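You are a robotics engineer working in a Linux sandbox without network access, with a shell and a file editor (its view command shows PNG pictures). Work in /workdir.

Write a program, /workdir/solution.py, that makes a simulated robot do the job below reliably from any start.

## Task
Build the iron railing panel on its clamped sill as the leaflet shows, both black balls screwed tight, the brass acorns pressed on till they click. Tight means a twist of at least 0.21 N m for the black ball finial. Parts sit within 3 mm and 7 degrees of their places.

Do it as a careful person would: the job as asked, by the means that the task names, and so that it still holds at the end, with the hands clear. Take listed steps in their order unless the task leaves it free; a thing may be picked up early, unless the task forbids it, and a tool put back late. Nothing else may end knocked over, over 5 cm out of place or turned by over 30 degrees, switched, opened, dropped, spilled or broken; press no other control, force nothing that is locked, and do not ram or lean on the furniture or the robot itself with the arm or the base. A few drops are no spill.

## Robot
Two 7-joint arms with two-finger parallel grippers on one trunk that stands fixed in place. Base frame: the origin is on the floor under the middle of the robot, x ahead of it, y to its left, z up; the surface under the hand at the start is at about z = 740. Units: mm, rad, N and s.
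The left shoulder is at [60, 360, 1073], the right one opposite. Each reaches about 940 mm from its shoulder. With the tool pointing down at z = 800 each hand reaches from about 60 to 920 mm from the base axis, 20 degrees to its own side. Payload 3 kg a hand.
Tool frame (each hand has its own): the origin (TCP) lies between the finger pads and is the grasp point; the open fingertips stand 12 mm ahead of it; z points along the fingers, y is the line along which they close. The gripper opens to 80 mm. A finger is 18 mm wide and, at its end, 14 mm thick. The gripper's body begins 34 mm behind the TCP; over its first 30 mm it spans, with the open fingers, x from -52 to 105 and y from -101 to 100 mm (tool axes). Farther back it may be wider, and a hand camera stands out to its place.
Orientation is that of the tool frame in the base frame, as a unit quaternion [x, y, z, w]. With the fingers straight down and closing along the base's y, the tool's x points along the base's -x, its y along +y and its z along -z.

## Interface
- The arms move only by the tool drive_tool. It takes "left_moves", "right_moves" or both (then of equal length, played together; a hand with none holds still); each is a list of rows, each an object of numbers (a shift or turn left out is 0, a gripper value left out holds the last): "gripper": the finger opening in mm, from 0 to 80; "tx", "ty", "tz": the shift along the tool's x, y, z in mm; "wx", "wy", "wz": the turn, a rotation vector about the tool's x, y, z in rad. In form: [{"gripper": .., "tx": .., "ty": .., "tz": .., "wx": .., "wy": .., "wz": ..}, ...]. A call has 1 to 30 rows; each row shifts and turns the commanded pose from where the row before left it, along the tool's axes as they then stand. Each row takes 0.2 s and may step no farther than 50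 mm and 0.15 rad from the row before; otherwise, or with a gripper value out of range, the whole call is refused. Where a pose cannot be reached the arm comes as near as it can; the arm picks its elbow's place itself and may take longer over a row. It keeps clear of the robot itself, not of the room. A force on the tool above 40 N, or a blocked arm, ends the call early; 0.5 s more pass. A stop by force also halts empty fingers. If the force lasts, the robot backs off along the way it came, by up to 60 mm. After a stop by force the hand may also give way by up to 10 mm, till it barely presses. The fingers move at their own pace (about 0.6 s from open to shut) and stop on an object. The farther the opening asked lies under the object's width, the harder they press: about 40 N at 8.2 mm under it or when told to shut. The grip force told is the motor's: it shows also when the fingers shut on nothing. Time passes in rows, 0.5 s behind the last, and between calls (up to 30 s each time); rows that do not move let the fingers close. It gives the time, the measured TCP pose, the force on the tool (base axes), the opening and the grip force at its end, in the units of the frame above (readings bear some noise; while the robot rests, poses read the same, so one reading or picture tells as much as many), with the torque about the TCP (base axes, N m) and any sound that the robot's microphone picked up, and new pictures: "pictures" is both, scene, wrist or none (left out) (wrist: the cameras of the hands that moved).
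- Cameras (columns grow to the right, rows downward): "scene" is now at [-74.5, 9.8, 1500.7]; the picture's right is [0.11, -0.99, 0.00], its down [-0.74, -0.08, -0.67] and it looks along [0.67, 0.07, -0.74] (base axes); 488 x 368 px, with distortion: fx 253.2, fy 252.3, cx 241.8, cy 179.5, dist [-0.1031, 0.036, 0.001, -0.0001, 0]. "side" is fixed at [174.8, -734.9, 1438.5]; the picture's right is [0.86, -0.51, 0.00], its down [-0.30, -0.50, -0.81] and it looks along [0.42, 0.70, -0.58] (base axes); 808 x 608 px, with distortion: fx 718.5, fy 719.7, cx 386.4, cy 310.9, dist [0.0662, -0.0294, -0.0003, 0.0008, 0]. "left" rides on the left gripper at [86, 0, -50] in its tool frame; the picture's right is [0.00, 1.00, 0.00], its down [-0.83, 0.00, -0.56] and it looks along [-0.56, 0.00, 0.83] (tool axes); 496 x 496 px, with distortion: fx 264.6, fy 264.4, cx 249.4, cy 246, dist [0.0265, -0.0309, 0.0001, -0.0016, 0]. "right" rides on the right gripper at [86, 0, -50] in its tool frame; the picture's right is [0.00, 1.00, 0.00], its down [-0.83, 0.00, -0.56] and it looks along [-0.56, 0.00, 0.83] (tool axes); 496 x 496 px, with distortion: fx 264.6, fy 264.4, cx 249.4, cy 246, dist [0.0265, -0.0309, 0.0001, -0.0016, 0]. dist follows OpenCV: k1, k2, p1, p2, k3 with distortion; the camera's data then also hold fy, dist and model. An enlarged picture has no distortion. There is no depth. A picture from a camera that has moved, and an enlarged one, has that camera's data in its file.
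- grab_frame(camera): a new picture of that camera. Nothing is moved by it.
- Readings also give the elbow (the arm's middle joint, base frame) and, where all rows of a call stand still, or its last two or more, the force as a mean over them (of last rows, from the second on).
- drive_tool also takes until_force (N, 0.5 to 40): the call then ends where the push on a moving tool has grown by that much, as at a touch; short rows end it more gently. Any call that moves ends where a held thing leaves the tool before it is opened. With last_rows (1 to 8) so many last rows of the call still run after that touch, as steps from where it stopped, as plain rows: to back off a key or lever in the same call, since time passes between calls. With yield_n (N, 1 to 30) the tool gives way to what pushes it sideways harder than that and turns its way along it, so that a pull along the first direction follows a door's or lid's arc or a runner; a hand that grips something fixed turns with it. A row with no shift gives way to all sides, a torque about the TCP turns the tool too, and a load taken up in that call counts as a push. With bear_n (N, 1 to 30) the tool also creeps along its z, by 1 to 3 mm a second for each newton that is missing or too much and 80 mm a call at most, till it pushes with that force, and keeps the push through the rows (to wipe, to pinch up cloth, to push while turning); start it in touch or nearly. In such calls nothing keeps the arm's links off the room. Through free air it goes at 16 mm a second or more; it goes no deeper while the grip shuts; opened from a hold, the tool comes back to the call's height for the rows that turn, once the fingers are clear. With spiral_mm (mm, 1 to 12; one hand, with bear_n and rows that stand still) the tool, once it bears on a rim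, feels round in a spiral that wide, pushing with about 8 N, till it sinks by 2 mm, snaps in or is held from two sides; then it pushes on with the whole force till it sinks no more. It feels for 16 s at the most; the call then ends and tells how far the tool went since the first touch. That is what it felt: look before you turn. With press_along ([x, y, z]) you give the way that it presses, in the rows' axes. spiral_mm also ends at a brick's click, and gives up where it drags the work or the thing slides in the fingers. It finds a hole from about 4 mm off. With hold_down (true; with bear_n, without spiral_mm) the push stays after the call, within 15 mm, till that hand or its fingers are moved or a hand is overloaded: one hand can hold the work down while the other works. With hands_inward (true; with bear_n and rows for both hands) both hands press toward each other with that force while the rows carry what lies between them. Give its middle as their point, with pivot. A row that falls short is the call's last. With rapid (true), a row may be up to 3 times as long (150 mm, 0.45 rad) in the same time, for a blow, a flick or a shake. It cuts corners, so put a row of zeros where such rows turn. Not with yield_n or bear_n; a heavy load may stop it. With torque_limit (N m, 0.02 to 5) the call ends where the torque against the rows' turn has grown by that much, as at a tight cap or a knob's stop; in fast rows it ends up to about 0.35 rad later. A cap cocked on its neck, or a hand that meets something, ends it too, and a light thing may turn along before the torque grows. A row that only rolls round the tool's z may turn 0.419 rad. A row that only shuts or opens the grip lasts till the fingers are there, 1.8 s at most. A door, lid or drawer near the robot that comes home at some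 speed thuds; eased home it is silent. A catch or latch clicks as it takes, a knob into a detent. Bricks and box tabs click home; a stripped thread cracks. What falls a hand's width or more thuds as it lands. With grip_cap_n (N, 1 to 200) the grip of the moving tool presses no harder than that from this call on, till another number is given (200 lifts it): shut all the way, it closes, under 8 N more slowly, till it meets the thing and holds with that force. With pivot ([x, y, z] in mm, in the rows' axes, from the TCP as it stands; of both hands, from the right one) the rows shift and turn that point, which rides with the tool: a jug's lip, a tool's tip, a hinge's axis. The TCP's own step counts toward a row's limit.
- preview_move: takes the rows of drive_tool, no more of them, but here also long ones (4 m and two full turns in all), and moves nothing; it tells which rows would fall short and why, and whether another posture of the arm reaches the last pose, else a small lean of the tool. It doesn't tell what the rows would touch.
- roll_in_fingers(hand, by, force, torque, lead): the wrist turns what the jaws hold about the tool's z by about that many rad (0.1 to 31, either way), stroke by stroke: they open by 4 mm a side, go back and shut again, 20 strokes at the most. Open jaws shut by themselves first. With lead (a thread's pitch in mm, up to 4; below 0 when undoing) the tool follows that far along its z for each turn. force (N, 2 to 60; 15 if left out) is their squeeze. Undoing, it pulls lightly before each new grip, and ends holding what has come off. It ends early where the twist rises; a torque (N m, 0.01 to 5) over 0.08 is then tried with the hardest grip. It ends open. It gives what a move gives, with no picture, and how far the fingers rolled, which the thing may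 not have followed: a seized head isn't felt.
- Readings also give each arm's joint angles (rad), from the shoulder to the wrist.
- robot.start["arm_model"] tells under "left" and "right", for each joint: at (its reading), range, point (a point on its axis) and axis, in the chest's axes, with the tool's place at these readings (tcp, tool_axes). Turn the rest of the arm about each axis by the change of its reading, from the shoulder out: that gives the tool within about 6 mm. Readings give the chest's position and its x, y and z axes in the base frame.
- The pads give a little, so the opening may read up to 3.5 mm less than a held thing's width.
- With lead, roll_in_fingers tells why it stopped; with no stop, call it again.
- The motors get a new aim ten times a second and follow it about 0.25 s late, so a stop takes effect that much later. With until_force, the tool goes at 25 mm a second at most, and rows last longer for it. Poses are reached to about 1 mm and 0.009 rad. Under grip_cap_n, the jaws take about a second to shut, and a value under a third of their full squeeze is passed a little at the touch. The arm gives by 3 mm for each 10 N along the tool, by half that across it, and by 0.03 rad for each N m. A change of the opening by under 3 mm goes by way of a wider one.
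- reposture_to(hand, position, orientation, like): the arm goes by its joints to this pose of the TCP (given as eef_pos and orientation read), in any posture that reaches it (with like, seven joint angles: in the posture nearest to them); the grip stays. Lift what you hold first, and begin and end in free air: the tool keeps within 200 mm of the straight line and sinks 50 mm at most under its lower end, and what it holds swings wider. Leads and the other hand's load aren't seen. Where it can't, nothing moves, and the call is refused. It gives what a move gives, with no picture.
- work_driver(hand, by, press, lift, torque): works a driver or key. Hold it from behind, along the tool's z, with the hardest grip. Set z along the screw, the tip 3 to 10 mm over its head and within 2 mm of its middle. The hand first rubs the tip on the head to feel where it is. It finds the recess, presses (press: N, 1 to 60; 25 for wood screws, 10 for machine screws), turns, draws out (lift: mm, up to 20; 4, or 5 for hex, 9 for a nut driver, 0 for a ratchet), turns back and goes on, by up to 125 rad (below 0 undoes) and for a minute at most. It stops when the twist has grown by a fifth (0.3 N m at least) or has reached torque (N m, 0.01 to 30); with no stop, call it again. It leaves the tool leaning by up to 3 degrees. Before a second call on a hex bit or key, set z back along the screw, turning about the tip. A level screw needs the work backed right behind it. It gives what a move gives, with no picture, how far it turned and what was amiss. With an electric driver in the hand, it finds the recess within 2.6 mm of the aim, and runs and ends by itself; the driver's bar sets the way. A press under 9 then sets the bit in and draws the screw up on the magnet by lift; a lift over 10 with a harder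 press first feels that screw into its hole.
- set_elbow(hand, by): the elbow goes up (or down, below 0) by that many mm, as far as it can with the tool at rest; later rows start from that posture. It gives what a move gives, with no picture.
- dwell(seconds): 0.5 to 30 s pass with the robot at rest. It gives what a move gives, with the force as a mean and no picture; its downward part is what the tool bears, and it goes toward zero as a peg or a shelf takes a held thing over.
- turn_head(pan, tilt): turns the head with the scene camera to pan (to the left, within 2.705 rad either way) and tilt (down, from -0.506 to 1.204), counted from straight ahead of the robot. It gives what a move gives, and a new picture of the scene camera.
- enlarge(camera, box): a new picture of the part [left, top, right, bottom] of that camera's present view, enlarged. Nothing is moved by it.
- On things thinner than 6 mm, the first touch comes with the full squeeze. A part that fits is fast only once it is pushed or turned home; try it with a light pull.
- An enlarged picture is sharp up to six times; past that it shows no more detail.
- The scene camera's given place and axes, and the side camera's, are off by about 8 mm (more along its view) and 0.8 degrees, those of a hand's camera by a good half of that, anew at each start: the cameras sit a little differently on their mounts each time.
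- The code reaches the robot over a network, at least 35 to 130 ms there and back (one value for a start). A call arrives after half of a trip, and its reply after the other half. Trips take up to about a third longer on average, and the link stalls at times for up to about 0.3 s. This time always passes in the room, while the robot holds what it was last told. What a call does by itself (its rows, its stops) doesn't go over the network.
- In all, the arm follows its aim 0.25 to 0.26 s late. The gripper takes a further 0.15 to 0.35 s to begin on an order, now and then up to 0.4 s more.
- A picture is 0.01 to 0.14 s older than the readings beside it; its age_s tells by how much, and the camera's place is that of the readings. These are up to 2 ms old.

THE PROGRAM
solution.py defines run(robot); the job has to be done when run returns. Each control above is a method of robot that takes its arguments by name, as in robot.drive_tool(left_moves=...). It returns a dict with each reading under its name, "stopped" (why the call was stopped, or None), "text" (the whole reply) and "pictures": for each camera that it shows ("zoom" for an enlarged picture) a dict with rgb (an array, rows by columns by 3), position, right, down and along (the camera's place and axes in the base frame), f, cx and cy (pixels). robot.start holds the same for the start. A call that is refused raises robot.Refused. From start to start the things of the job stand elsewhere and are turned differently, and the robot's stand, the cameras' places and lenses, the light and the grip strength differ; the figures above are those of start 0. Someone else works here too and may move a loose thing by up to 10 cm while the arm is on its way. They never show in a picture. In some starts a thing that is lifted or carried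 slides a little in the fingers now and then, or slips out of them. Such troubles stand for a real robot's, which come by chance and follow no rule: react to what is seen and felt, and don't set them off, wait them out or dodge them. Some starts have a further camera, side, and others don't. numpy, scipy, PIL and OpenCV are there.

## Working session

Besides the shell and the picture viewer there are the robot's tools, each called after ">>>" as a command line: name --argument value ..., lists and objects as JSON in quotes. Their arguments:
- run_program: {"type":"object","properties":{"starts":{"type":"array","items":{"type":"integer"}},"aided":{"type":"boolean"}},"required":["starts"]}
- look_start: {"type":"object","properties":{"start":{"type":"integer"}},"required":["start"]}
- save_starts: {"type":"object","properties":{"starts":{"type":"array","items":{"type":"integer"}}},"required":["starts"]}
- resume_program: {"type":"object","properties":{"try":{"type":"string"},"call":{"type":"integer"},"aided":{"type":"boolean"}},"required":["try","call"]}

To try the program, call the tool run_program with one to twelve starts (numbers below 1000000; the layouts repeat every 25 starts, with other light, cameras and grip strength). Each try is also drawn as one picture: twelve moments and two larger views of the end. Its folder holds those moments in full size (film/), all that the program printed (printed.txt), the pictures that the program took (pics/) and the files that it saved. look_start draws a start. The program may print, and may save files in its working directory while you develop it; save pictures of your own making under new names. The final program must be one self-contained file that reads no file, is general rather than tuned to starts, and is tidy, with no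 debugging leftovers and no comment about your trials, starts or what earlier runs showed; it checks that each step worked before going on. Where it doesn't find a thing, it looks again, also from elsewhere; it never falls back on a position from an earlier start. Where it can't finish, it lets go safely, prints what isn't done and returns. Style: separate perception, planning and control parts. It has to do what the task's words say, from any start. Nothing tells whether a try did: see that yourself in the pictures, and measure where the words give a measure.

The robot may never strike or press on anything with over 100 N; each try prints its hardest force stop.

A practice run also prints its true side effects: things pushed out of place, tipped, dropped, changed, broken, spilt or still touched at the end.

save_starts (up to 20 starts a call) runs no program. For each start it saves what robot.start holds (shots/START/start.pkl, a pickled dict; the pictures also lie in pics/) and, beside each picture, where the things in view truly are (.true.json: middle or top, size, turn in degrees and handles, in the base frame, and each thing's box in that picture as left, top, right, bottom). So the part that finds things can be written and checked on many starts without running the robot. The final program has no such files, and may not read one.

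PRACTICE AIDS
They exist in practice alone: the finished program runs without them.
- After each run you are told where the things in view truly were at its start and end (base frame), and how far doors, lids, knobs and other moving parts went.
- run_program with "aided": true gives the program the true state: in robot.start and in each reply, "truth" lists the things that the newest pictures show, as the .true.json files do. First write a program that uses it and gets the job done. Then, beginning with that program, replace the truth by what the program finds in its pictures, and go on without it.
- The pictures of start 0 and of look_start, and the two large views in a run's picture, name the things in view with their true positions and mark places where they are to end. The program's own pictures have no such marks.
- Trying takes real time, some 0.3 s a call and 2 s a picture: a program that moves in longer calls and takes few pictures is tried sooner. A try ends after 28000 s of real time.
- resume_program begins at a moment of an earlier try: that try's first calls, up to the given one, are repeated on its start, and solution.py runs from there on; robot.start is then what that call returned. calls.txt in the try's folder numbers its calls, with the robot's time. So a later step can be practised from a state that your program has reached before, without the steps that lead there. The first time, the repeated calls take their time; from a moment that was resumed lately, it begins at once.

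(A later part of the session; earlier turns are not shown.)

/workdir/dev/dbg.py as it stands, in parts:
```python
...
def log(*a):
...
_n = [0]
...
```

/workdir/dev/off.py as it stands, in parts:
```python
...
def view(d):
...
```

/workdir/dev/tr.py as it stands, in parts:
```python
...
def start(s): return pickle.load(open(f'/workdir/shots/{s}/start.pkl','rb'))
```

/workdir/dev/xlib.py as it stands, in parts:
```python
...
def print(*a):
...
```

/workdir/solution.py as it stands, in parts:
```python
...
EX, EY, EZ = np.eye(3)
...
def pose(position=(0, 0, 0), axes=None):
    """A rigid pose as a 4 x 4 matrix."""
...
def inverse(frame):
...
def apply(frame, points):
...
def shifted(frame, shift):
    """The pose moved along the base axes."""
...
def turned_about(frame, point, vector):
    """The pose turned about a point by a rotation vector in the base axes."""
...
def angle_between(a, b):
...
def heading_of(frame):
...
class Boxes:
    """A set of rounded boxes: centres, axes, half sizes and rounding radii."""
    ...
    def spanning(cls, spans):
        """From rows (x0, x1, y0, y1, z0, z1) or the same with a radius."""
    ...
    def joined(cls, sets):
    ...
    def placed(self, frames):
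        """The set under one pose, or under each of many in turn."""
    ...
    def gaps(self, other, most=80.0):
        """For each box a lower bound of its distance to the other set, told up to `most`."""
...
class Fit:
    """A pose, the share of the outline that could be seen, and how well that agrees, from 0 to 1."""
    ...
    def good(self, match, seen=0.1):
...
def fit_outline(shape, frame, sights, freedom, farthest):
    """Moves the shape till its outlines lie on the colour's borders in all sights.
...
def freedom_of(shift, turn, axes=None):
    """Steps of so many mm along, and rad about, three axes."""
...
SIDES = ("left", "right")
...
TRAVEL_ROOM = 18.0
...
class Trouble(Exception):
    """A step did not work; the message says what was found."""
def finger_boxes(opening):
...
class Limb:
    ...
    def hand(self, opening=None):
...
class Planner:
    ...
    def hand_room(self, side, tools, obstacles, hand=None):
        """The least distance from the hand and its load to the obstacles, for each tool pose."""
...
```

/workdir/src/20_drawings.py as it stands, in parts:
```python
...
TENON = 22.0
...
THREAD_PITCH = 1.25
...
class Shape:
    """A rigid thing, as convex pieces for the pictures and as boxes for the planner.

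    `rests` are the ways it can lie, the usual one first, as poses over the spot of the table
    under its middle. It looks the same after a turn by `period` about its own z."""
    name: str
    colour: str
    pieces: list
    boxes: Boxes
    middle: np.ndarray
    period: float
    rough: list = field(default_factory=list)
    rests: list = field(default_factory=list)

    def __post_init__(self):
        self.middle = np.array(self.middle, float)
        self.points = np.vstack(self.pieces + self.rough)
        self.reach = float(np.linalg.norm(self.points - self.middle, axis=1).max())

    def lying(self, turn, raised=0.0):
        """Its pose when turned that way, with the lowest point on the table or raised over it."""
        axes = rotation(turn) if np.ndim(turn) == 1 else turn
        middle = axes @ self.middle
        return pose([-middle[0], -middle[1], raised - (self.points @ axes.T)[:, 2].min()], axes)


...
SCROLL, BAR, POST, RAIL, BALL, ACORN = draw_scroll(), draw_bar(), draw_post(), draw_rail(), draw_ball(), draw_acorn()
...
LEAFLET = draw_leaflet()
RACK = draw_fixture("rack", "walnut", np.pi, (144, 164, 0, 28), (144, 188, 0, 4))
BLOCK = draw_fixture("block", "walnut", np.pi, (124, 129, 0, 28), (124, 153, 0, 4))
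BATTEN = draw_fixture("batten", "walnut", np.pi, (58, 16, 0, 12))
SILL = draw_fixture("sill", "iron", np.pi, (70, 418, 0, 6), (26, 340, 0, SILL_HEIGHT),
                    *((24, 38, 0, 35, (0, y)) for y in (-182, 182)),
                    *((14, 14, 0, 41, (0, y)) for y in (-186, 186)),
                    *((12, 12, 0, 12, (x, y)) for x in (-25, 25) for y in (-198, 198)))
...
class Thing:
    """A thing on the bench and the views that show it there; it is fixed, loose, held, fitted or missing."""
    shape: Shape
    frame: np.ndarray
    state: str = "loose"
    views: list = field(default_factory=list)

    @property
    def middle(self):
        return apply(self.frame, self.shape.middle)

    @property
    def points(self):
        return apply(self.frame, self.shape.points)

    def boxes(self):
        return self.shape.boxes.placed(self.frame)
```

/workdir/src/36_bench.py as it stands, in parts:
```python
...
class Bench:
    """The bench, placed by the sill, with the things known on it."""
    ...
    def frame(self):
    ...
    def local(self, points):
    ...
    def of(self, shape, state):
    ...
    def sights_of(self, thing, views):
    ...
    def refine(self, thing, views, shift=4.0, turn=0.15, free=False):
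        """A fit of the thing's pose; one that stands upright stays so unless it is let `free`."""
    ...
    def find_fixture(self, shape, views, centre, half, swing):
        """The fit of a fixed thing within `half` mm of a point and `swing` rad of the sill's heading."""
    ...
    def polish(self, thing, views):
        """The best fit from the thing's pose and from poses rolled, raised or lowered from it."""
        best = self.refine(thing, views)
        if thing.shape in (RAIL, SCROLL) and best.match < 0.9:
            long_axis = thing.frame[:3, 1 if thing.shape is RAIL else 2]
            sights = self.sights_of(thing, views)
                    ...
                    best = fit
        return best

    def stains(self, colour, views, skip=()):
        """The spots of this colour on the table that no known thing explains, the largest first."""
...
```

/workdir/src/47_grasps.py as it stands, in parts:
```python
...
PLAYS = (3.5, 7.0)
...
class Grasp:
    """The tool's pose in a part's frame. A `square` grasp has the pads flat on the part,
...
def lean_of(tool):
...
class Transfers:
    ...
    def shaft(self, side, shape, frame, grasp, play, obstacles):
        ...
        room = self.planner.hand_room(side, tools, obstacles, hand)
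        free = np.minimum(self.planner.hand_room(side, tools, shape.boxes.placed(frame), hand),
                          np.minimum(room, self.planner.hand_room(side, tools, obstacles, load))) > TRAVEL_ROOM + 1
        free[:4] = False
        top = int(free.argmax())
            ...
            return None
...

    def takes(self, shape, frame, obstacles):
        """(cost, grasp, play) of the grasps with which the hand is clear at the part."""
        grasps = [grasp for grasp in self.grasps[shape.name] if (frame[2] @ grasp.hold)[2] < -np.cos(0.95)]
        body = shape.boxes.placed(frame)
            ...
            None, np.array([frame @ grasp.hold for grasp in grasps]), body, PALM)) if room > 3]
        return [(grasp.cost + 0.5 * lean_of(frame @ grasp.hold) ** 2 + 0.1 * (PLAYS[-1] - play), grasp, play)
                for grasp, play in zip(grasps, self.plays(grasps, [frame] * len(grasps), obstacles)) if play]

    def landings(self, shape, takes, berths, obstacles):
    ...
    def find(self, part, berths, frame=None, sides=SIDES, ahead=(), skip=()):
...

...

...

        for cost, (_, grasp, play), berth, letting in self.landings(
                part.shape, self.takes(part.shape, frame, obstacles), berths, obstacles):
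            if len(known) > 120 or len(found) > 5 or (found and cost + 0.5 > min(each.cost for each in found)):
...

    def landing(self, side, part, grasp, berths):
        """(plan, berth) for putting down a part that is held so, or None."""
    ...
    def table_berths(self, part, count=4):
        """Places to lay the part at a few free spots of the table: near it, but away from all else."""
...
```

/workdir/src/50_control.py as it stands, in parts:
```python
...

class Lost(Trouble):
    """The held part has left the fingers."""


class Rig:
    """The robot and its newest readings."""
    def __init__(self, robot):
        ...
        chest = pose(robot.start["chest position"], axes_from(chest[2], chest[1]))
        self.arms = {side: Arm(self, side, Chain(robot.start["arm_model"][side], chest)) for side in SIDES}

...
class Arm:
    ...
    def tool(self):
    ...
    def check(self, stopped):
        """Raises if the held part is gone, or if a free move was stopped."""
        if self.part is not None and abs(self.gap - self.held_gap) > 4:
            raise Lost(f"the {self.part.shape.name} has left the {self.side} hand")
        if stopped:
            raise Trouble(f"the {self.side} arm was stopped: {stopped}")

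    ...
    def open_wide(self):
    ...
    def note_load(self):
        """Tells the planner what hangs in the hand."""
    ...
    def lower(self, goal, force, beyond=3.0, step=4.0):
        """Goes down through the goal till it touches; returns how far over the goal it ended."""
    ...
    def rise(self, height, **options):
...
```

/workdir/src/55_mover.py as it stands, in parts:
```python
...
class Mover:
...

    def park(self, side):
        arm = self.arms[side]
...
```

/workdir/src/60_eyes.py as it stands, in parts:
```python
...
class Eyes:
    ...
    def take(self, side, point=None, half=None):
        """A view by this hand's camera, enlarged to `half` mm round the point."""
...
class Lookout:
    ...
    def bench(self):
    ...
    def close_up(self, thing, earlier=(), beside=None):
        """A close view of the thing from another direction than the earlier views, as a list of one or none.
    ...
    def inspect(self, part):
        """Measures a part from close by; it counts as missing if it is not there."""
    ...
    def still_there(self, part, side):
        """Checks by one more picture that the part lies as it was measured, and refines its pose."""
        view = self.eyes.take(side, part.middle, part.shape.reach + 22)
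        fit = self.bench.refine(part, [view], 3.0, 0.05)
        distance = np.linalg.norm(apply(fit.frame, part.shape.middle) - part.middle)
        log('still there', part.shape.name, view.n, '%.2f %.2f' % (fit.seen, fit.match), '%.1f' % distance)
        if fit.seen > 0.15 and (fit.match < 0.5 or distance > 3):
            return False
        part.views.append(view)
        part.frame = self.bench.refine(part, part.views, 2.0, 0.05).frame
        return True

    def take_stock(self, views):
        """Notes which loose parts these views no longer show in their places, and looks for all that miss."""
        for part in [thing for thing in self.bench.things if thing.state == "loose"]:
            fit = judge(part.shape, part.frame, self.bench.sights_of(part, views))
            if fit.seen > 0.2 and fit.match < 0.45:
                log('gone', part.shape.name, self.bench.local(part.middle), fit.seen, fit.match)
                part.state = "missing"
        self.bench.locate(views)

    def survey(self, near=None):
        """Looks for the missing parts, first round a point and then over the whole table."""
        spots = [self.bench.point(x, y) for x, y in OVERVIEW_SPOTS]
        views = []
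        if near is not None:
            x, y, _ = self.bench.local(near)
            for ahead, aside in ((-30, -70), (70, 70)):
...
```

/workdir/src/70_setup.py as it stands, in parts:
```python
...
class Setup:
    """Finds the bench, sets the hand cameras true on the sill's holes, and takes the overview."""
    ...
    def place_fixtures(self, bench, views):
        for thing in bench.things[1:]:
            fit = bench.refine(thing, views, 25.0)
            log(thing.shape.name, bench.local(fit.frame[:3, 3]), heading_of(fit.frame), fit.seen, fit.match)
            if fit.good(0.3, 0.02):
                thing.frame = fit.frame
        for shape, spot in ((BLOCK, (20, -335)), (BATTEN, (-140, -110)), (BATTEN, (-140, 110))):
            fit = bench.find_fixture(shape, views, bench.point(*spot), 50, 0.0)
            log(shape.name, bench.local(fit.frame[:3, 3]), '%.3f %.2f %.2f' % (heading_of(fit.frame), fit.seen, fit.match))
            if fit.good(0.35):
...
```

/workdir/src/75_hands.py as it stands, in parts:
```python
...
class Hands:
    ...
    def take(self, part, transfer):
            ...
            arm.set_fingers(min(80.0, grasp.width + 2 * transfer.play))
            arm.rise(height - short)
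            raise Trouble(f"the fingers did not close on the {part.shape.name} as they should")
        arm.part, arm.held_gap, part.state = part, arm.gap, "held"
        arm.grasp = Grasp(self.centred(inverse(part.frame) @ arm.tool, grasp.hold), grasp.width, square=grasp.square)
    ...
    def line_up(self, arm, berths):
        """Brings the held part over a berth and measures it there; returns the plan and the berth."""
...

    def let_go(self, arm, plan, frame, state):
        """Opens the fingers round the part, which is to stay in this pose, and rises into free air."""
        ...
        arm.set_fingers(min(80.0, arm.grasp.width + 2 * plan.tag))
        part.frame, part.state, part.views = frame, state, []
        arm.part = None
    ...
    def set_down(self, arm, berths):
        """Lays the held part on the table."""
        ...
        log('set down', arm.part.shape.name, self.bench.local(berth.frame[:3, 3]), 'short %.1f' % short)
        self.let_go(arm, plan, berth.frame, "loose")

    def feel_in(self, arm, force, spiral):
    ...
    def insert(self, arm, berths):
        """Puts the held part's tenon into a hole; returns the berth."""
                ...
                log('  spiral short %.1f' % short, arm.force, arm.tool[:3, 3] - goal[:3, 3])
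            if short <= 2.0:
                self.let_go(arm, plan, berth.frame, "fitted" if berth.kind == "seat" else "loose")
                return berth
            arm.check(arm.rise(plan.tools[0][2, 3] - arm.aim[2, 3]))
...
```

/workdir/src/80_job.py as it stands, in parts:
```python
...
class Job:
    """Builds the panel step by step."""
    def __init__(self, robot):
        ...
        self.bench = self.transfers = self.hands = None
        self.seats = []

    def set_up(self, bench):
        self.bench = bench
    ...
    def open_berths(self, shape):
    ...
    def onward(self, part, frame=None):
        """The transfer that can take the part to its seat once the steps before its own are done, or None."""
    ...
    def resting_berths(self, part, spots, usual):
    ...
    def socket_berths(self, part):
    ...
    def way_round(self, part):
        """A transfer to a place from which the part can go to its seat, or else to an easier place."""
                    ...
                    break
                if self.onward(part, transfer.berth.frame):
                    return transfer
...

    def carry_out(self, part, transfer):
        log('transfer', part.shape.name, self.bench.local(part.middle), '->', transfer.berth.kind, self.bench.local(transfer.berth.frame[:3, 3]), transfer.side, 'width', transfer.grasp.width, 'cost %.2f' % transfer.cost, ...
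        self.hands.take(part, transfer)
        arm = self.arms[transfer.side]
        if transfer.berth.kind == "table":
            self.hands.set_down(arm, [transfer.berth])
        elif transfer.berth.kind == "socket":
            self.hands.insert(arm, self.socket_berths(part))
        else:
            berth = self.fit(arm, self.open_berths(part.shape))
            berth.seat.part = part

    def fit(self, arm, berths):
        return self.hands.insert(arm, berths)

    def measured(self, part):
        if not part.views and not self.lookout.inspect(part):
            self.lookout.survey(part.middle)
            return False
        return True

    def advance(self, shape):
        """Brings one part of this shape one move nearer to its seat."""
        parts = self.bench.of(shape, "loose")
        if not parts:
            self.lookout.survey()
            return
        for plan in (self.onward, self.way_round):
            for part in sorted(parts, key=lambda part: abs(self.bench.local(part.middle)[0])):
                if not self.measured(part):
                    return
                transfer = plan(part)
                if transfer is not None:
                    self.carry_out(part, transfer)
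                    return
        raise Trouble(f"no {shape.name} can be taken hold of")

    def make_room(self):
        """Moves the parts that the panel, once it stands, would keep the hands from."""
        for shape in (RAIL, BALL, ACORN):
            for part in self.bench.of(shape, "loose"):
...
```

```bash
cd /workdir; python3 - <<'EOF'
def sub(path,*pairs):
    s=open(path).read()
    for a,b in pairs:
        assert a in s,(path,a)
        s=s.replace(a,b)
    open(path,'w').write(s)
sub('src/70_setup.py',("""            fit = bench.refine(thing, views, 25.0)
            log(thing.shape.name, bench.local(fit.frame[:3, 3]), heading_of(fit.frame), fit.seen, fit.match)
""","""            fit = bench.refine(thing, views, 25.0)
            if not fit.good(0.5, 0.02):
                thing.state = "missing"
                fit = max(fit, bench.find_fixture(thing.shape, views, thing.frame[:3, 3], 90, 0.6), key=lambda each: each.match)
                thing.state = "fixed"
            log(thing.shape.name, bench.local(fit.frame[:3, 3]), '%.3f %.2f %.2f' % (heading_of(fit.frame), fit.seen, fit.match))
"""))
sub('src/20_drawings.py',('''    views: list = field(default_factory=list)
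''','''    views: list = field(default_factory=list)
    failed: list = field(default_factory=list)
'''),('''"""A thing on the bench and the views that show it there; it is fixed, loose, held, fitted or missing."""''','''"""A thing on the bench, the views that show it there and the holds that have failed on it.

    It is fixed, loose, held, fitted or missing."""'''))
sub('src/36_bench.py',('''        return best

    def stains''','''        return Fit(self.rested(thing.shape, best.frame), best.seen, best.match)

    def rested(self, shape, frame):
        """The pose laid flat where it nearly is so on the table or the battens, and never sunk into the table."""
        middle, heights = apply(frame, shape.middle), apply(frame, shape.points)[:, 2]
        axis = frame[:3, np.abs(frame[2, :3]).argmax()]
        flat = turned_about(frame, middle, np.cross(axis * np.sign(axis[2]), EZ))
        for base in (self.level, self.level + BATTEN.points[:, 2].max()):
            flat = shifted(flat, EZ * (base - apply(flat, shape.points)[:, 2].min()))
            if np.abs(apply(flat, shape.points)[:, 2] - heights).max() < 2.2:
                return flat
        return shifted(frame, EZ * max(0.0, self.level - heights.min()))

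    def stains'''))
sub('src/60_eyes.py',('''        view = self.eyes.take(side, part.middle, part.shape.reach + 22)
        fit = self.bench.refine(part, [view], 3.0, 0.05)
        distance = np.linalg.norm(apply(fit.frame, part.shape.middle) - part.middle)
        log('still there', part.shape.name, view.n, '%.2f %.2f' % (fit.seen, fit.match), '%.1f' % distance)
        if fit.seen > 0.15 and (fit.match < 0.5 or distance > 3):
            return False
        part.views.append(view)
        part.frame = self.bench.refine(part, part.views, 2.0, 0.05).frame
        return True
''','''        view = self.eyes.take(side, part.middle, part.shape.reach + 22)
        fit = fit_outline(part.shape, part.frame, self.bench.sights_of(part, [view]),
                          freedom_of((3, 3, 0), (0, 0, 0.05)), 3.0)
        distance = np.linalg.norm(apply(fit.frame, part.shape.middle) - part.middle)
        log('still there', part.shape.name, view.n, '%.2f %.2f' % (fit.seen, fit.match), '%.1f' % distance)
        if fit.seen > 0.15 and (fit.match < 0.45 or distance > 3):
            return False
        part.frame = self.bench.rested(part.shape, self.bench.refine(part, part.views + [view], 2.0, 0.05).frame)
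        return True

    def seated(self, part, side):
        """Whether the part stands in the pose that it was left in."""
        self.arms[side].open_wide()
        views = [self.eyes.take(side, part.middle, part.shape.reach + 22)]
        for _ in range(3):
            views += self.close_up(part, views)
            fit = fit_outline(part.shape, part.frame, self.bench.sights_of(part, views),
                              freedom_of(3.0, (0.04, 0.04, 0.3 if part.shape is BALL else 0.04)), 4.0)
            off = np.abs(np.linalg.norm(fit.frame[:3, 3] - part.frame[:3, 3]))
            lean = angle_between(fit.frame[:3, 2], part.frame[:3, 2])
            log('seated?', part.shape.name, [v.n for v in views], '%.2f %.2f' % (fit.seen, fit.match), fit.frame[:3, 3] - part.frame[:3, 3], 'lean %.3f' % lean)
            if fit.good(0.5) and off < 2.5 and lean < (0.015 if part.shape is RAIL else 0.1):
                return True
        return False
'''),('''and refines its pose."""
''','''and refines its pose."""
'''),("off = np.abs(np.linalg.norm(fit.frame[:3, 3] - part.frame[:3, 3]))","off = np.linalg.norm(fit.frame[:3, 3] - part.frame[:3, 3])"))
sub('src/47_grasps.py',('''        free = np.minimum(self.planner.hand_room(side, tools, shape.boxes.placed(frame), hand),
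                          np.minimum(room, self.planner.hand_room(side, tools, obstacles, load))) > TRAVEL_ROOM + 1
''','''        wide = Boxes.joined([hand, finger_boxes(80)])
        free = np.minimum(self.planner.hand_room(side, tools, shape.boxes.placed(frame), wide),
                          self.planner.hand_room(side, tools, obstacles, Boxes.joined([wide, load]))) > TRAVEL_ROOM + 1
'''),('''    def takes(self, shape, frame, obstacles):
        """(cost, grasp, play) of the grasps with which the hand is clear at the part."""
''','''    def takes(self, part, frame, obstacles):
        """(cost, grasp, play) of the grasps with which the hand is clear at the part."""
        shape = part.shape
'''),('''        return [(grasp.cost + 0.5 * lean_of(frame @ grasp.hold) ** 2 + 0.1 * (PLAYS[-1] - play), grasp, play)
''','''        return [(grasp.cost + 0.5 * lean_of(frame @ grasp.hold) ** 2 + 0.1 * (PLAYS[-1] - play)
                 + sum(np.abs(grasp.hold - hold)[:3, :3].max() < 0.3 for hold in part.failed), grasp, play)
'''),("self.takes(part.shape, frame, obstacles)","self.takes(part, frame, obstacles)"))
sub('src/50_control.py',('''class Lost(Trouble):
    """The held part has left the fingers."""


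''',''),('''        """Raises if the held part is gone, or if a free move was stopped."""
        if self.part is not None and abs(self.gap - self.held_gap) > 4:
            raise Lost(f"the {self.part.shape.name} has left the {self.side} hand")
''','''        """Raises if the held part has slipped, or if a free move was stopped."""
        if self.part is not None and abs(self.gap - self.held_gap) > 4:
            self.held_gap = self.gap
            raise Trouble(f"the {self.part.shape.name} has slipped in the {self.side} hand")
'''))
sub('src/75_hands.py',('''            arm.rise(height - short)
''','''            arm.rise(height - short)
            part.failed.append(grasp.hold)
'''),('''            if short <= 2.0:
                self.let_go(arm, plan, berth.frame, "fitted" if berth.kind == "seat" else "loose")
''','''            if short <= 2.0:
                self.let_go(arm, plan, berth.frame)
'''),("def let_go(self, arm, plan, frame, state):","def let_go(self, arm, plan, frame):"),("part.frame, part.state, part.views = frame, state, []",'part.frame, part.state, part.views = frame, "loose", []'),('berth.frame, "loose")','berth.frame)'))
open('src/75_hands.py','a').write('''
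    def lay_rail(self, arm, berths):
        """Lowers the rail over the pins and studs onto the shoulders; returns the berth."""
        for _ in range(3):
            plan, berth = self.line_up(arm, berths)
            goal = berth.frame @ arm.grasp.hold
            log('rail before', arm.force, arm.torque)
            short = arm.lower(goal, 4.0, step=2.0)
            log('rail short %.1f' % short, arm.force, arm.torque, arm.tool[:3, 3] - goal[:3, 3])
            if 2.0 < short < TENON + 3:
                self.feel_in(arm, 8.0, 3.0)
                short = arm.tool[2, 3] - goal[2, 3]
                log('  spiral short %.1f' % short, arm.force, arm.torque, arm.tool[:3, 3] - goal[:3, 3])
            if short <= 2.0:
                self.let_go(arm, plan, berth.frame)
                return berth
            arm.check(arm.rise(plan.tools[0][2, 3] - arm.aim[2, 3]))
        raise Trouble("the rail did not go over the pins")

    def screw_on(self, arm, berths):
        """Sets the ball on its stud and screws it tight; returns the berth."""
        plan, berth = self.line_up(arm, berths)
        goal = berth.frame @ arm.grasp.hold
        short = arm.lower(goal, 4.0, step=2.0)
        log('ball short %.1f' % short, arm.force, arm.torque, arm.tool[:3, 3] - goal[:3, 3])
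        for _ in range(4):
            reply = arm.rig.call("roll_in_fingers", hand=arm.side, by=31.0, force=20.0, torque=0.3, lead=THREAD_PITCH)
            arm.aim = arm.tool
            log('  rolled', arm.tool[:3, 3] - goal[:3, 3], reply['stopped'], reply['text'][-400:])
            if arm.tool[2, 3] - goal[2, 3] < 1.5:
                break
        self.let_go(arm, plan, berth.frame)
        return berth

    def press_on(self, arm, berths):
        """Presses the acorn onto its pin till it clicks; returns the berth."""
        plan, berth = self.line_up(arm, berths)
        goal = berth.frame @ arm.grasp.hold
        short = arm.lower(goal, 5.0, step=2.0)
        log('acorn short %.1f' % short, arm.force, arm.torque, arm.tool[:3, 3] - goal[:3, 3])
        short = arm.lower(goal, 28.0, beyond=12.0, step=1.0)
        log('  pressed short %.1f' % short, arm.force, arm.rig.readings['text'][-300:])
        self.let_go(arm, plan, berth.frame)
        return berth
''')
s=open('src/80_job.py').read()
s=s[:s.index("    def carry_out")]+'''    def carry_out(self, part, transfer):
        log('transfer', part.shape.name, self.bench.local(part.middle), '->', transfer.berth.kind, self.bench.local(transfer.berth.frame[:3, 3]), transfer.side, 'width', transfer.grasp.width, 'cost %.2f' % transfer.cost, 'leans %.2f %.2f' % (lean_of(part.frame @ transfer.grasp.hold), lean_of(transfer.berth.frame @ transfer.grasp.hold)))
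        self.hands.take(part, transfer)
        arm = self.arms[transfer.side]
        if transfer.berth.kind == "table":
            self.hands.set_down(arm, [transfer.berth])
        elif transfer.berth.kind == "socket":
            self.hands.insert(arm, self.socket_berths(part))
        else:
            work = {"rail": self.hands.lay_rail, "ball": self.hands.screw_on, "acorn": self.hands.press_on}
            berth = work.get(part.shape.name, self.hands.insert)(arm, self.open_berths(part.shape))
            if not self.lookout.seated(part, arm.side):
                raise Trouble(f"the {part.shape.name} does not sit in its place")
            berth.seat.part, part.state = part, "fitted"

    def measured(self, part):
        if not part.views and not self.lookout.inspect(part):
            self.lookout.survey(part.middle)
            return False
        return True

    def advance(self, shape):
        """Brings one part of this shape one move nearer to its seat."""
        parts = self.bench.of(shape, "loose")
        if not parts:
            self.lookout.survey()
            raise Trouble(f"a {shape.name} was not found")
        for plan in (self.onward, self.way_round):
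            for part in sorted(parts, key=self.distance_to_panel):
                if not self.measured(part):
                    return
                transfer = plan(part)
                if transfer is not None:
                    self.carry_out(part, transfer)
                    return
        for part in parts:
            part.views = []
        raise Trouble(f"no {shape.name} can be taken hold of")

    def distance_to_panel(self, part):
        return part.boxes().gaps(Boxes.spanning([(-8, 8, -140, 140, 0, 100)]).placed(self.bench.frame), 600.0).min()

    def hemmed_in(self, part):
        """Whether the panel, as it grows, would keep the hands from the part."""
        return self.distance_to_panel(part) < 60 if part.shape is SCROLL else self.onward(part) is None

    def make_room(self, shapes):
        """Moves one of the parts that would be hemmed in; tells whether there may be more to do."""
        for part in [part for shape in shapes for part in self.bench.of(shape, "loose")]:
            if self.hemmed_in(part):
                if not self.measured(part):
                    return True
                transfer = self.way_round(part) if self.hemmed_in(part) else None
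                if transfer is not None:
                    self.carry_out(part, transfer)
                    self.measured(part)
                    return True
        return False

    def put_away(self, arm):
        """Lays down whatever the hand still holds, and looks for the part if it has dropped."""
        part = arm.part
        part.frame = arm.tool @ inverse(arm.grasp.hold)
        if arm.gap < 4:
            arm.part, part.state = None, "missing"
            arm.note_load()
            self.mover.back_off(arm.side)
            self.lookout.survey(part.middle)
            return
        self.mover.back_off(arm.side)
        places = [self.resting_berths(part, spots, usual) for usual in (True, False)
                  for spots in self.transfers.table_berths(part)]
        sockets = self.socket_berths(part)
        if part.shape in (BAR, POST) and self.transfers.landing(arm.side, part, arm.grasp, sockets):
            self.hands.insert(arm, sockets)
            return
        self.hands.set_down(arm, next((berths for berths in places
                                       if self.transfers.landing(arm.side, part, arm.grasp, berths)), []))

    def attempt(self, step, *arguments):
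        """Takes a step with both hands empty; what goes wrong in it is told and counted."""
        try:
            for arm in self.arms.values():
                if arm.part is not None:
                    self.put_away(arm)
                    return True
            return step(*arguments)
        except Trouble as trouble:
            log('TROUBLE', trouble, _n[0])
            print(f"Setback: {trouble}.")
            self.setbacks += 1
            return True
        finally:
            checkpoint(self)

    def build(self):
        """Takes the leaflet's steps in their order, and stops at one that cannot be done."""
        for shape in (SCROLL, BAR, POST, RAIL, BALL, ACORN):
            self.setbacks = 0
            blocked = {"scroll": (SCROLL, RAIL, BALL, ACORN), "bar": (RAIL, BALL, ACORN)}.get(shape.name, ())
            for _ in range(12 if self.open_berths(shape) else 0):
                if not self.attempt(self.make_room, blocked) or self.setbacks > 5:
                    break
            self.setbacks = 0
            for _ in range(30):
                if self.open_berths(shape) and self.setbacks <= 8:
                    self.attempt(self.advance, shape)
            if self.open_berths(shape):
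                return
'''
s=s.replace("        self.seats = []\n","        self.seats = []\n        self.setbacks = 0\n")
open('src/80_job.py','w').write(s)
sub('src/55_mover.py',('''    def park(self, side):''','''    def back_off(self, side):
        """Rises till the hand and its load are in free air, if they are not."""
        arm = self.arms[side]
        obstacles = self.obstacles(side)
        tools = np.array([shifted(arm.tool, EZ * height) for height in range(0, 200, 10)])
        free = self.planner.hand_room(side, tools, obstacles, Boxes.joined([arm.limb.hand(), finger_boxes(80)])) > TRAVEL_ROOM
        if free.any() and not free[0]:
            arm.check(arm.rise(10.0 * free.argmax(), until_force=20.0))

    def park(self, side):'''))
EOF
cat >> dev/dbg.py <<'EOF'
import base64, traceback
_SHAPES={s.name:s for s in (SCROLL,BAR,POST,RAIL,BALL,ACORN,LEAFLET,RACK,BLOCK,BATTEN,SILL)}
_START={}
def checkpoint(job):
    b=job.bench
    lens={k:{x:(np.zeros(y.shape[:2]+(3,),'uint8').shape if x=='rgb' else y) for x,y in p.items()} for k,p in job.rig.robot.start['pictures'].items()}
    d=dict(things=[(t.shape.name,t.frame,t.state) for t in b.things],mounts=job.eyes.mounts,offsets=job.eyes.offsets,whites=job.eyes.whites,call=_n[0],
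      seats=[b.things.index(s.part) if s.part else None for s in job.seats],lens=lens,arm_model=job.rig.robot.start['arm_model'],
      arms={s:(a.aim,a.part and b.things.index(a.part),a.part and (a.grasp.hold,a.grasp.width,a.grasp.square),a.held_gap) for s,a in job.arms.items()})
    with open('states.pkl','ab') as f: pickle.dump(d,f)
    log('-- call',_n[0],'t',job.rig.readings['time_s'],'real %.0f'%(time.time()-_t0),'cpu %.0f'%time.process_time())
class _Proxy:
    def __init__(s,r,start): s._r=r;s.start=start
    def __getattr__(s,k): return getattr(s._r,k)
def resumed(robot,blob):
    d=pickle.loads(base64.b64decode(blob))
    st=dict(robot.start);st['arm_model']=d['arm_model']
    st['pictures']={k:{x:(np.zeros(y,'uint8') if x=='rgb' else y) for x,y in p.items()} for k,p in d['lens'].items()}
    job=Job(_Proxy(robot,st));_n[0]=d['call']
    b=Bench(d['things'][0][1]);b.things+=[Thing(_SHAPES[n],f,s) for n,f,s in d['things'][1:]]
    job.mover.bench=b;job.mover.unseen=Boxes.spanning([]);job.eyes.level=b.level
    job.eyes.mounts,job.eyes.offsets,job.eyes.whites=d['mounts'],d['offsets'],d['whites']
    job.set_up(b)
    for s,k in zip(job.seats,d['seats']): s.part=None if k is None else b.things[k]
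    for s,(aim,k,g,gap) in d['arms'].items():
        a=job.arms[s];a.aim=aim;a.held_gap=gap
        if k: a.part=b.things[k];a.grasp=Grasp(g[0],g[1],square=g[2]);a.note_load()
    return job
EOF
cat > dev/e6.py <<'EOF'
def run(robot):
    try:
        job=Job(robot)
        job.set_up(Setup(job.mover,job.eyes,job.lookout).run());checkpoint(job)
        job.build()
        for side in SIDES: job.mover.park(side)
    except Exception: log(traceback.format_exc())
    log('time',time.time()-_t0,time.process_time())
EOF
cat > dev/res.py <<'EOF'
# usage: res.py RUN START CALL [body-file]  -> solution.py that resumes from that checkpoint
import sys,pickle,base64,subprocess
run,st,call=map(int,sys.argv[1:4])
with open('/workdir/runs/%03d_start%d/states.pkl'%(run,st),'rb') as f:
    while True:
        d=pickle.load(f)
        if d['call']==call: break
body=open('/workdir/dev/'+sys.argv[4]).read() if len(sys.argv)>4 else 'def body(job):\n    job.build()\n'
open('/workdir/dev/_res.py','w').write('BLOB=%r\n'%base64.b64encode(pickle.dumps(d))+body+'''
def run(robot):
    try: body(resumed(robot,BLOB))
    except Exception: log(traceback.format_exc())
    log('time',time.time()-_t0,time.process_time())
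''')
subprocess.run(['/workdir/dev/build.sh','_res.py'])
EOF
dev/build.sh e6.py; python3 -m pyflakes solution.py 2>/dev/null | head
```

```text
(no output)
```

>>> run_program --starts '[18,11,12]' --aided true

```text
start 18: the program ran to its end; ended at 1228 s after 743 calls; force stops 0; side effects: none; picture: runs/010_start18/film.png
truly, at the start (base frame, mm): twisted bar middle [605.0, 515.0, 835.0], turned -90.0 degrees; twisted bar middle [605.0, 455.0, 835.0], turned -90.0 degrees; twisted bar middle [605.0, 395.0, 835.0], turned -90.0 degrees; plain end post middle [505.0, 485.0, 834.0], turned -90.0 degrees; plain end post middle [505.0, 425.0, 834.0], turned -90.0 degrees; heart scroll middle [666.0, 1.0, 748.0], turned 16.0 degrees; heart scroll middle [732.0, -175.0, 748.0], turned -53.0 degrees; heart scroll middle [709.0, -362.0, 748.0], turned -53.0 degrees; heart scroll middle [485.0, -335.0, 748.0], turned 56.0 degrees; punched top rail middle [476.0, 162.0, 744.0], turned -85.0 degrees; black ball finial middle [634.0, 207.0, 759.0], turned 137.0 degrees; black ball finial middle [705.0, 434.0, 759.0], turned -152.0 degrees; brass acorn finial middle [387.0, -365.0, 761.0], turned 133.0 degrees; brass acorn finial middle [413.0, 93.0, 761.0], turned -171.0 degrees; brass acorn finial middle [475.0, -197.0, 761.0], turned -66.0 degrees
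truly, at the end (base frame, mm): twisted bar middle [565.0, 195.0, 836.0], turned -88.0 degrees; twisted bar middle [565.0, 120.0, 836.0], turned -88.0 degrees; twisted bar middle [565.0, 45.0, 836.0], turned -89.0 degrees; plain end post middle [545.0, -172.0, 834.0], turned -95.0 degrees; plain end post middle [565.0, -30.0, 835.0], turned -84.0 degrees; heart scroll middle [565.0, 8.0, 793.0], turned -90.0 degrees; heart scroll middle [565.0, 232.0, 793.0], turned 89.0 degrees; heart scroll middle [565.0, 83.0, 793.0], turned 90.0 degrees; heart scroll middle [565.0, 157.0, 793.0], turned 90.0 degrees; punched top rail middle [574.0, 619.0, 744.0], turned 0.0 degrees; black ball finial middle [799.0, 472.0, 759.0], turned 158.0 degrees; black ball finial middle [705.0, 434.0, 759.0], turned -152.0 degrees; brass acorn finial middle [387.0, -365.0, 761.0], turned 133.0 degrees; brass acorn finial middle [413.0, 93.0, 761.0], turned -171.0 degrees; brass acorn finial middle [475.0, -197.0, 761.0], turned -66.0 degrees
Setback: the post cannot be put in as it is held.
Setback: the post did not go into its hole.
Setback: the post is no longer where it was.
Setback: the post is no longer where it was.
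Setback: the post is no longer where it was.
Setback: the post is no longer where it was.
Setback: the post is no longer where it was.
Setback: the post is no longer where it was.
Setback: the post is no longer where it was.

start 11: the program ran to its end; ended at 702 s after 458 calls; force stops 0; side effects: rl post2 is still touched; picture: runs/010_start11/film.png
truly, at the start (base frame, mm): twisted bar middle [605.0, 415.0, 835.0], turned -90.0 degrees; twisted bar middle [605.0, 355.0, 835.0], turned -90.0 degrees; twisted bar middle [605.0, 295.0, 835.0], turned -90.0 degrees; plain end post middle [505.0, 385.0, 834.0], turned -90.0 degrees; plain end post middle [505.0, 325.0, 834.0], turned -90.0 degrees; heart scroll middle [490.0, -464.0, 748.0], turned -160.0 degrees; heart scroll middle [696.0, -122.0, 748.0], turned -78.0 degrees; heart scroll middle [702.0, -230.0, 748.0], turned 67.0 degrees; heart scroll middle [467.0, -276.0, 748.0], turned -167.0 degrees; punched top rail middle [468.0, 27.0, 744.0], turned -90.0 degrees; black ball finial middle [394.0, 76.0, 759.0], turned 141.0 degrees; black ball finial middle [646.0, 117.0, 759.0], turned 69.0 degrees; brass acorn finial middle [713.0, -13.0, 761.0], turned -51.0 degrees; brass acorn finial middle [396.0, -185.0, 761.0], turned 65.0 degrees; brass acorn finial middle [573.0, -473.0, 761.0], turned 37.0 degrees; leaflet middle [876.0, 105.0, 873.0], turned -83.0 degrees
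truly, at the end (base frame, mm): twisted bar middle [565.0, 95.0, 836.0], turned -88.0 degrees; twisted bar middle [565.0, 20.0, 836.0], turned -88.0 degrees; twisted bar middle [565.0, -55.0, 836.0], turned -88.0 degrees; plain end post middle [505.0, 385.0, 834.0], turned -90.0 degrees; plain end post middle [515.0, 350.0, 1019.0], turned 0.0 degrees; heart scroll middle [565.0, 58.0, 793.0], turned 90.0 degrees; heart scroll middle [565.0, -92.0, 793.0], turned -90.0 degrees; heart scroll middle [565.0, 132.0, 793.0], turned 90.0 degrees; heart scroll middle [565.0, -18.0, 793.0], turned 90.0 degrees; punched top rail middle [575.0, 521.0, 744.0], turned 0.0 degrees; black ball finial middle [394.0, 76.0, 759.0], turned 141.0 degrees; black ball finial middle [800.0, 446.0, 759.0], turned 114.0 degrees; brass acorn finial middle [713.0, -13.0, 761.0], turned -51.0 degrees; brass acorn finial middle [396.0, -185.0, 761.0], turned 65.0 degrees; brass acorn finial middle [661.0, -505.0, 761.0], turned 37.0 degrees
Setback: there is no place to lay the ball down.
Setback: the post cannot be put in as it is held.
Setback: the left arm would not move: it found no way there; nothing moved.
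Setback: the left arm would not move: it found no way there; nothing moved.
Setback: the left arm would not move: it found no way there; nothing moved.
Setback: the left arm would not move: it found no way there; nothing moved.
Setback: the left arm would not move: it found no way there; nothing moved.
Setback: the left arm would not move: it found no way there; nothing moved.
Setback: the left arm would not move: it found no way there; nothing moved.
Setback: the left arm would not move: it found no way there; nothing moved.

start 12: the program ran to its end; ended at 843 s after 537 calls; force stops 0; side effects: rl post2 is still touched; picture: runs/010_start12/film.png
truly, at the start (base frame, mm): twisted bar middle [655.0, 465.0, 835.0], turned -90.0 degrees; twisted bar middle [655.0, 405.0, 835.0], turned -90.0 degrees; twisted bar middle [655.0, 345.0, 835.0], turned -90.0 degrees; plain end post middle [555.0, 435.0, 834.0], turned -90.0 degrees; plain end post middle [555.0, 375.0, 834.0], turned -90.0 degrees; heart scroll middle [796.0, -248.0, 748.0], turned 20.0 degrees; heart scroll middle [677.0, -24.0, 750.0], turned -99.0 degrees; heart scroll middle [483.0, -447.0, 748.0], turned -59.0 degrees; heart scroll middle [400.0, -121.0, 748.0], turned 94.0 degrees; punched top rail middle [477.0, 178.0, 756.0], turned -91.0 degrees; black ball finial middle [423.0, 212.0, 759.0], turned 135.0 degrees; black ball finial middle [690.0, 583.0, 759.0], turned 170.0 degrees; brass acorn finial middle [623.0, -429.0, 761.0], turned 46.0 degrees; brass acorn finial middle [741.0, -116.0, 761.0], turned -152.0 degrees; brass acorn finial middle [567.0, -422.0, 761.0], turned 86.0 degrees
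truly, at the end (base frame, mm): twisted bar middle [615.0, 145.0, 836.0], turned -88.0 degrees; twisted bar middle [615.0, 70.0, 836.0], turned -88.0 degrees; twisted bar middle [615.0, -5.0, 836.0], turned -88.0 degrees; plain end post middle [555.0, 435.0, 834.0], turned -90.0 degrees; plain end post middle [564.0, 400.0, 1021.0], turned 0.0 degrees; heart scroll middle [615.0, 183.0, 793.0], turned 90.0 degrees; heart scroll middle [615.0, -42.0, 793.0], turned -90.0 degrees; heart scroll middle [615.0, 33.0, 793.0], turned 90.0 degrees; heart scroll middle [615.0, 108.0, 793.0], turned 90.0 degrees; punched top rail middle [477.0, 178.0, 756.0], turned -91.0 degrees; black ball finial middle [423.0, 212.0, 759.0], turned 135.0 degrees; black ball finial middle [690.0, 583.0, 759.0], turned 170.0 degrees; brass acorn finial middle [623.0, -429.0, 761.0], turned 46.0 degrees; brass acorn finial middle [475.0, -230.0, 761.0], turned -106.0 degrees; brass acorn finial middle [567.0, -422.0, 761.0], turned 86.0 degrees
Setback: the scroll is no longer where it was.
Setback: the post is no longer where it was.
Setback: the post cannot be put in as it is held.
Setback: the post could not be made out in the fingers.
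Setback: the post could not be made out in the fingers.
Setback: the post could not be made out in the fingers.
Setback: the post could not be made out in the fingers.
Setback: the post could not be made out in the fingers.
Setback: the post could not be made out in the fingers.
Setback: the post could not be made out in the fingers.
```

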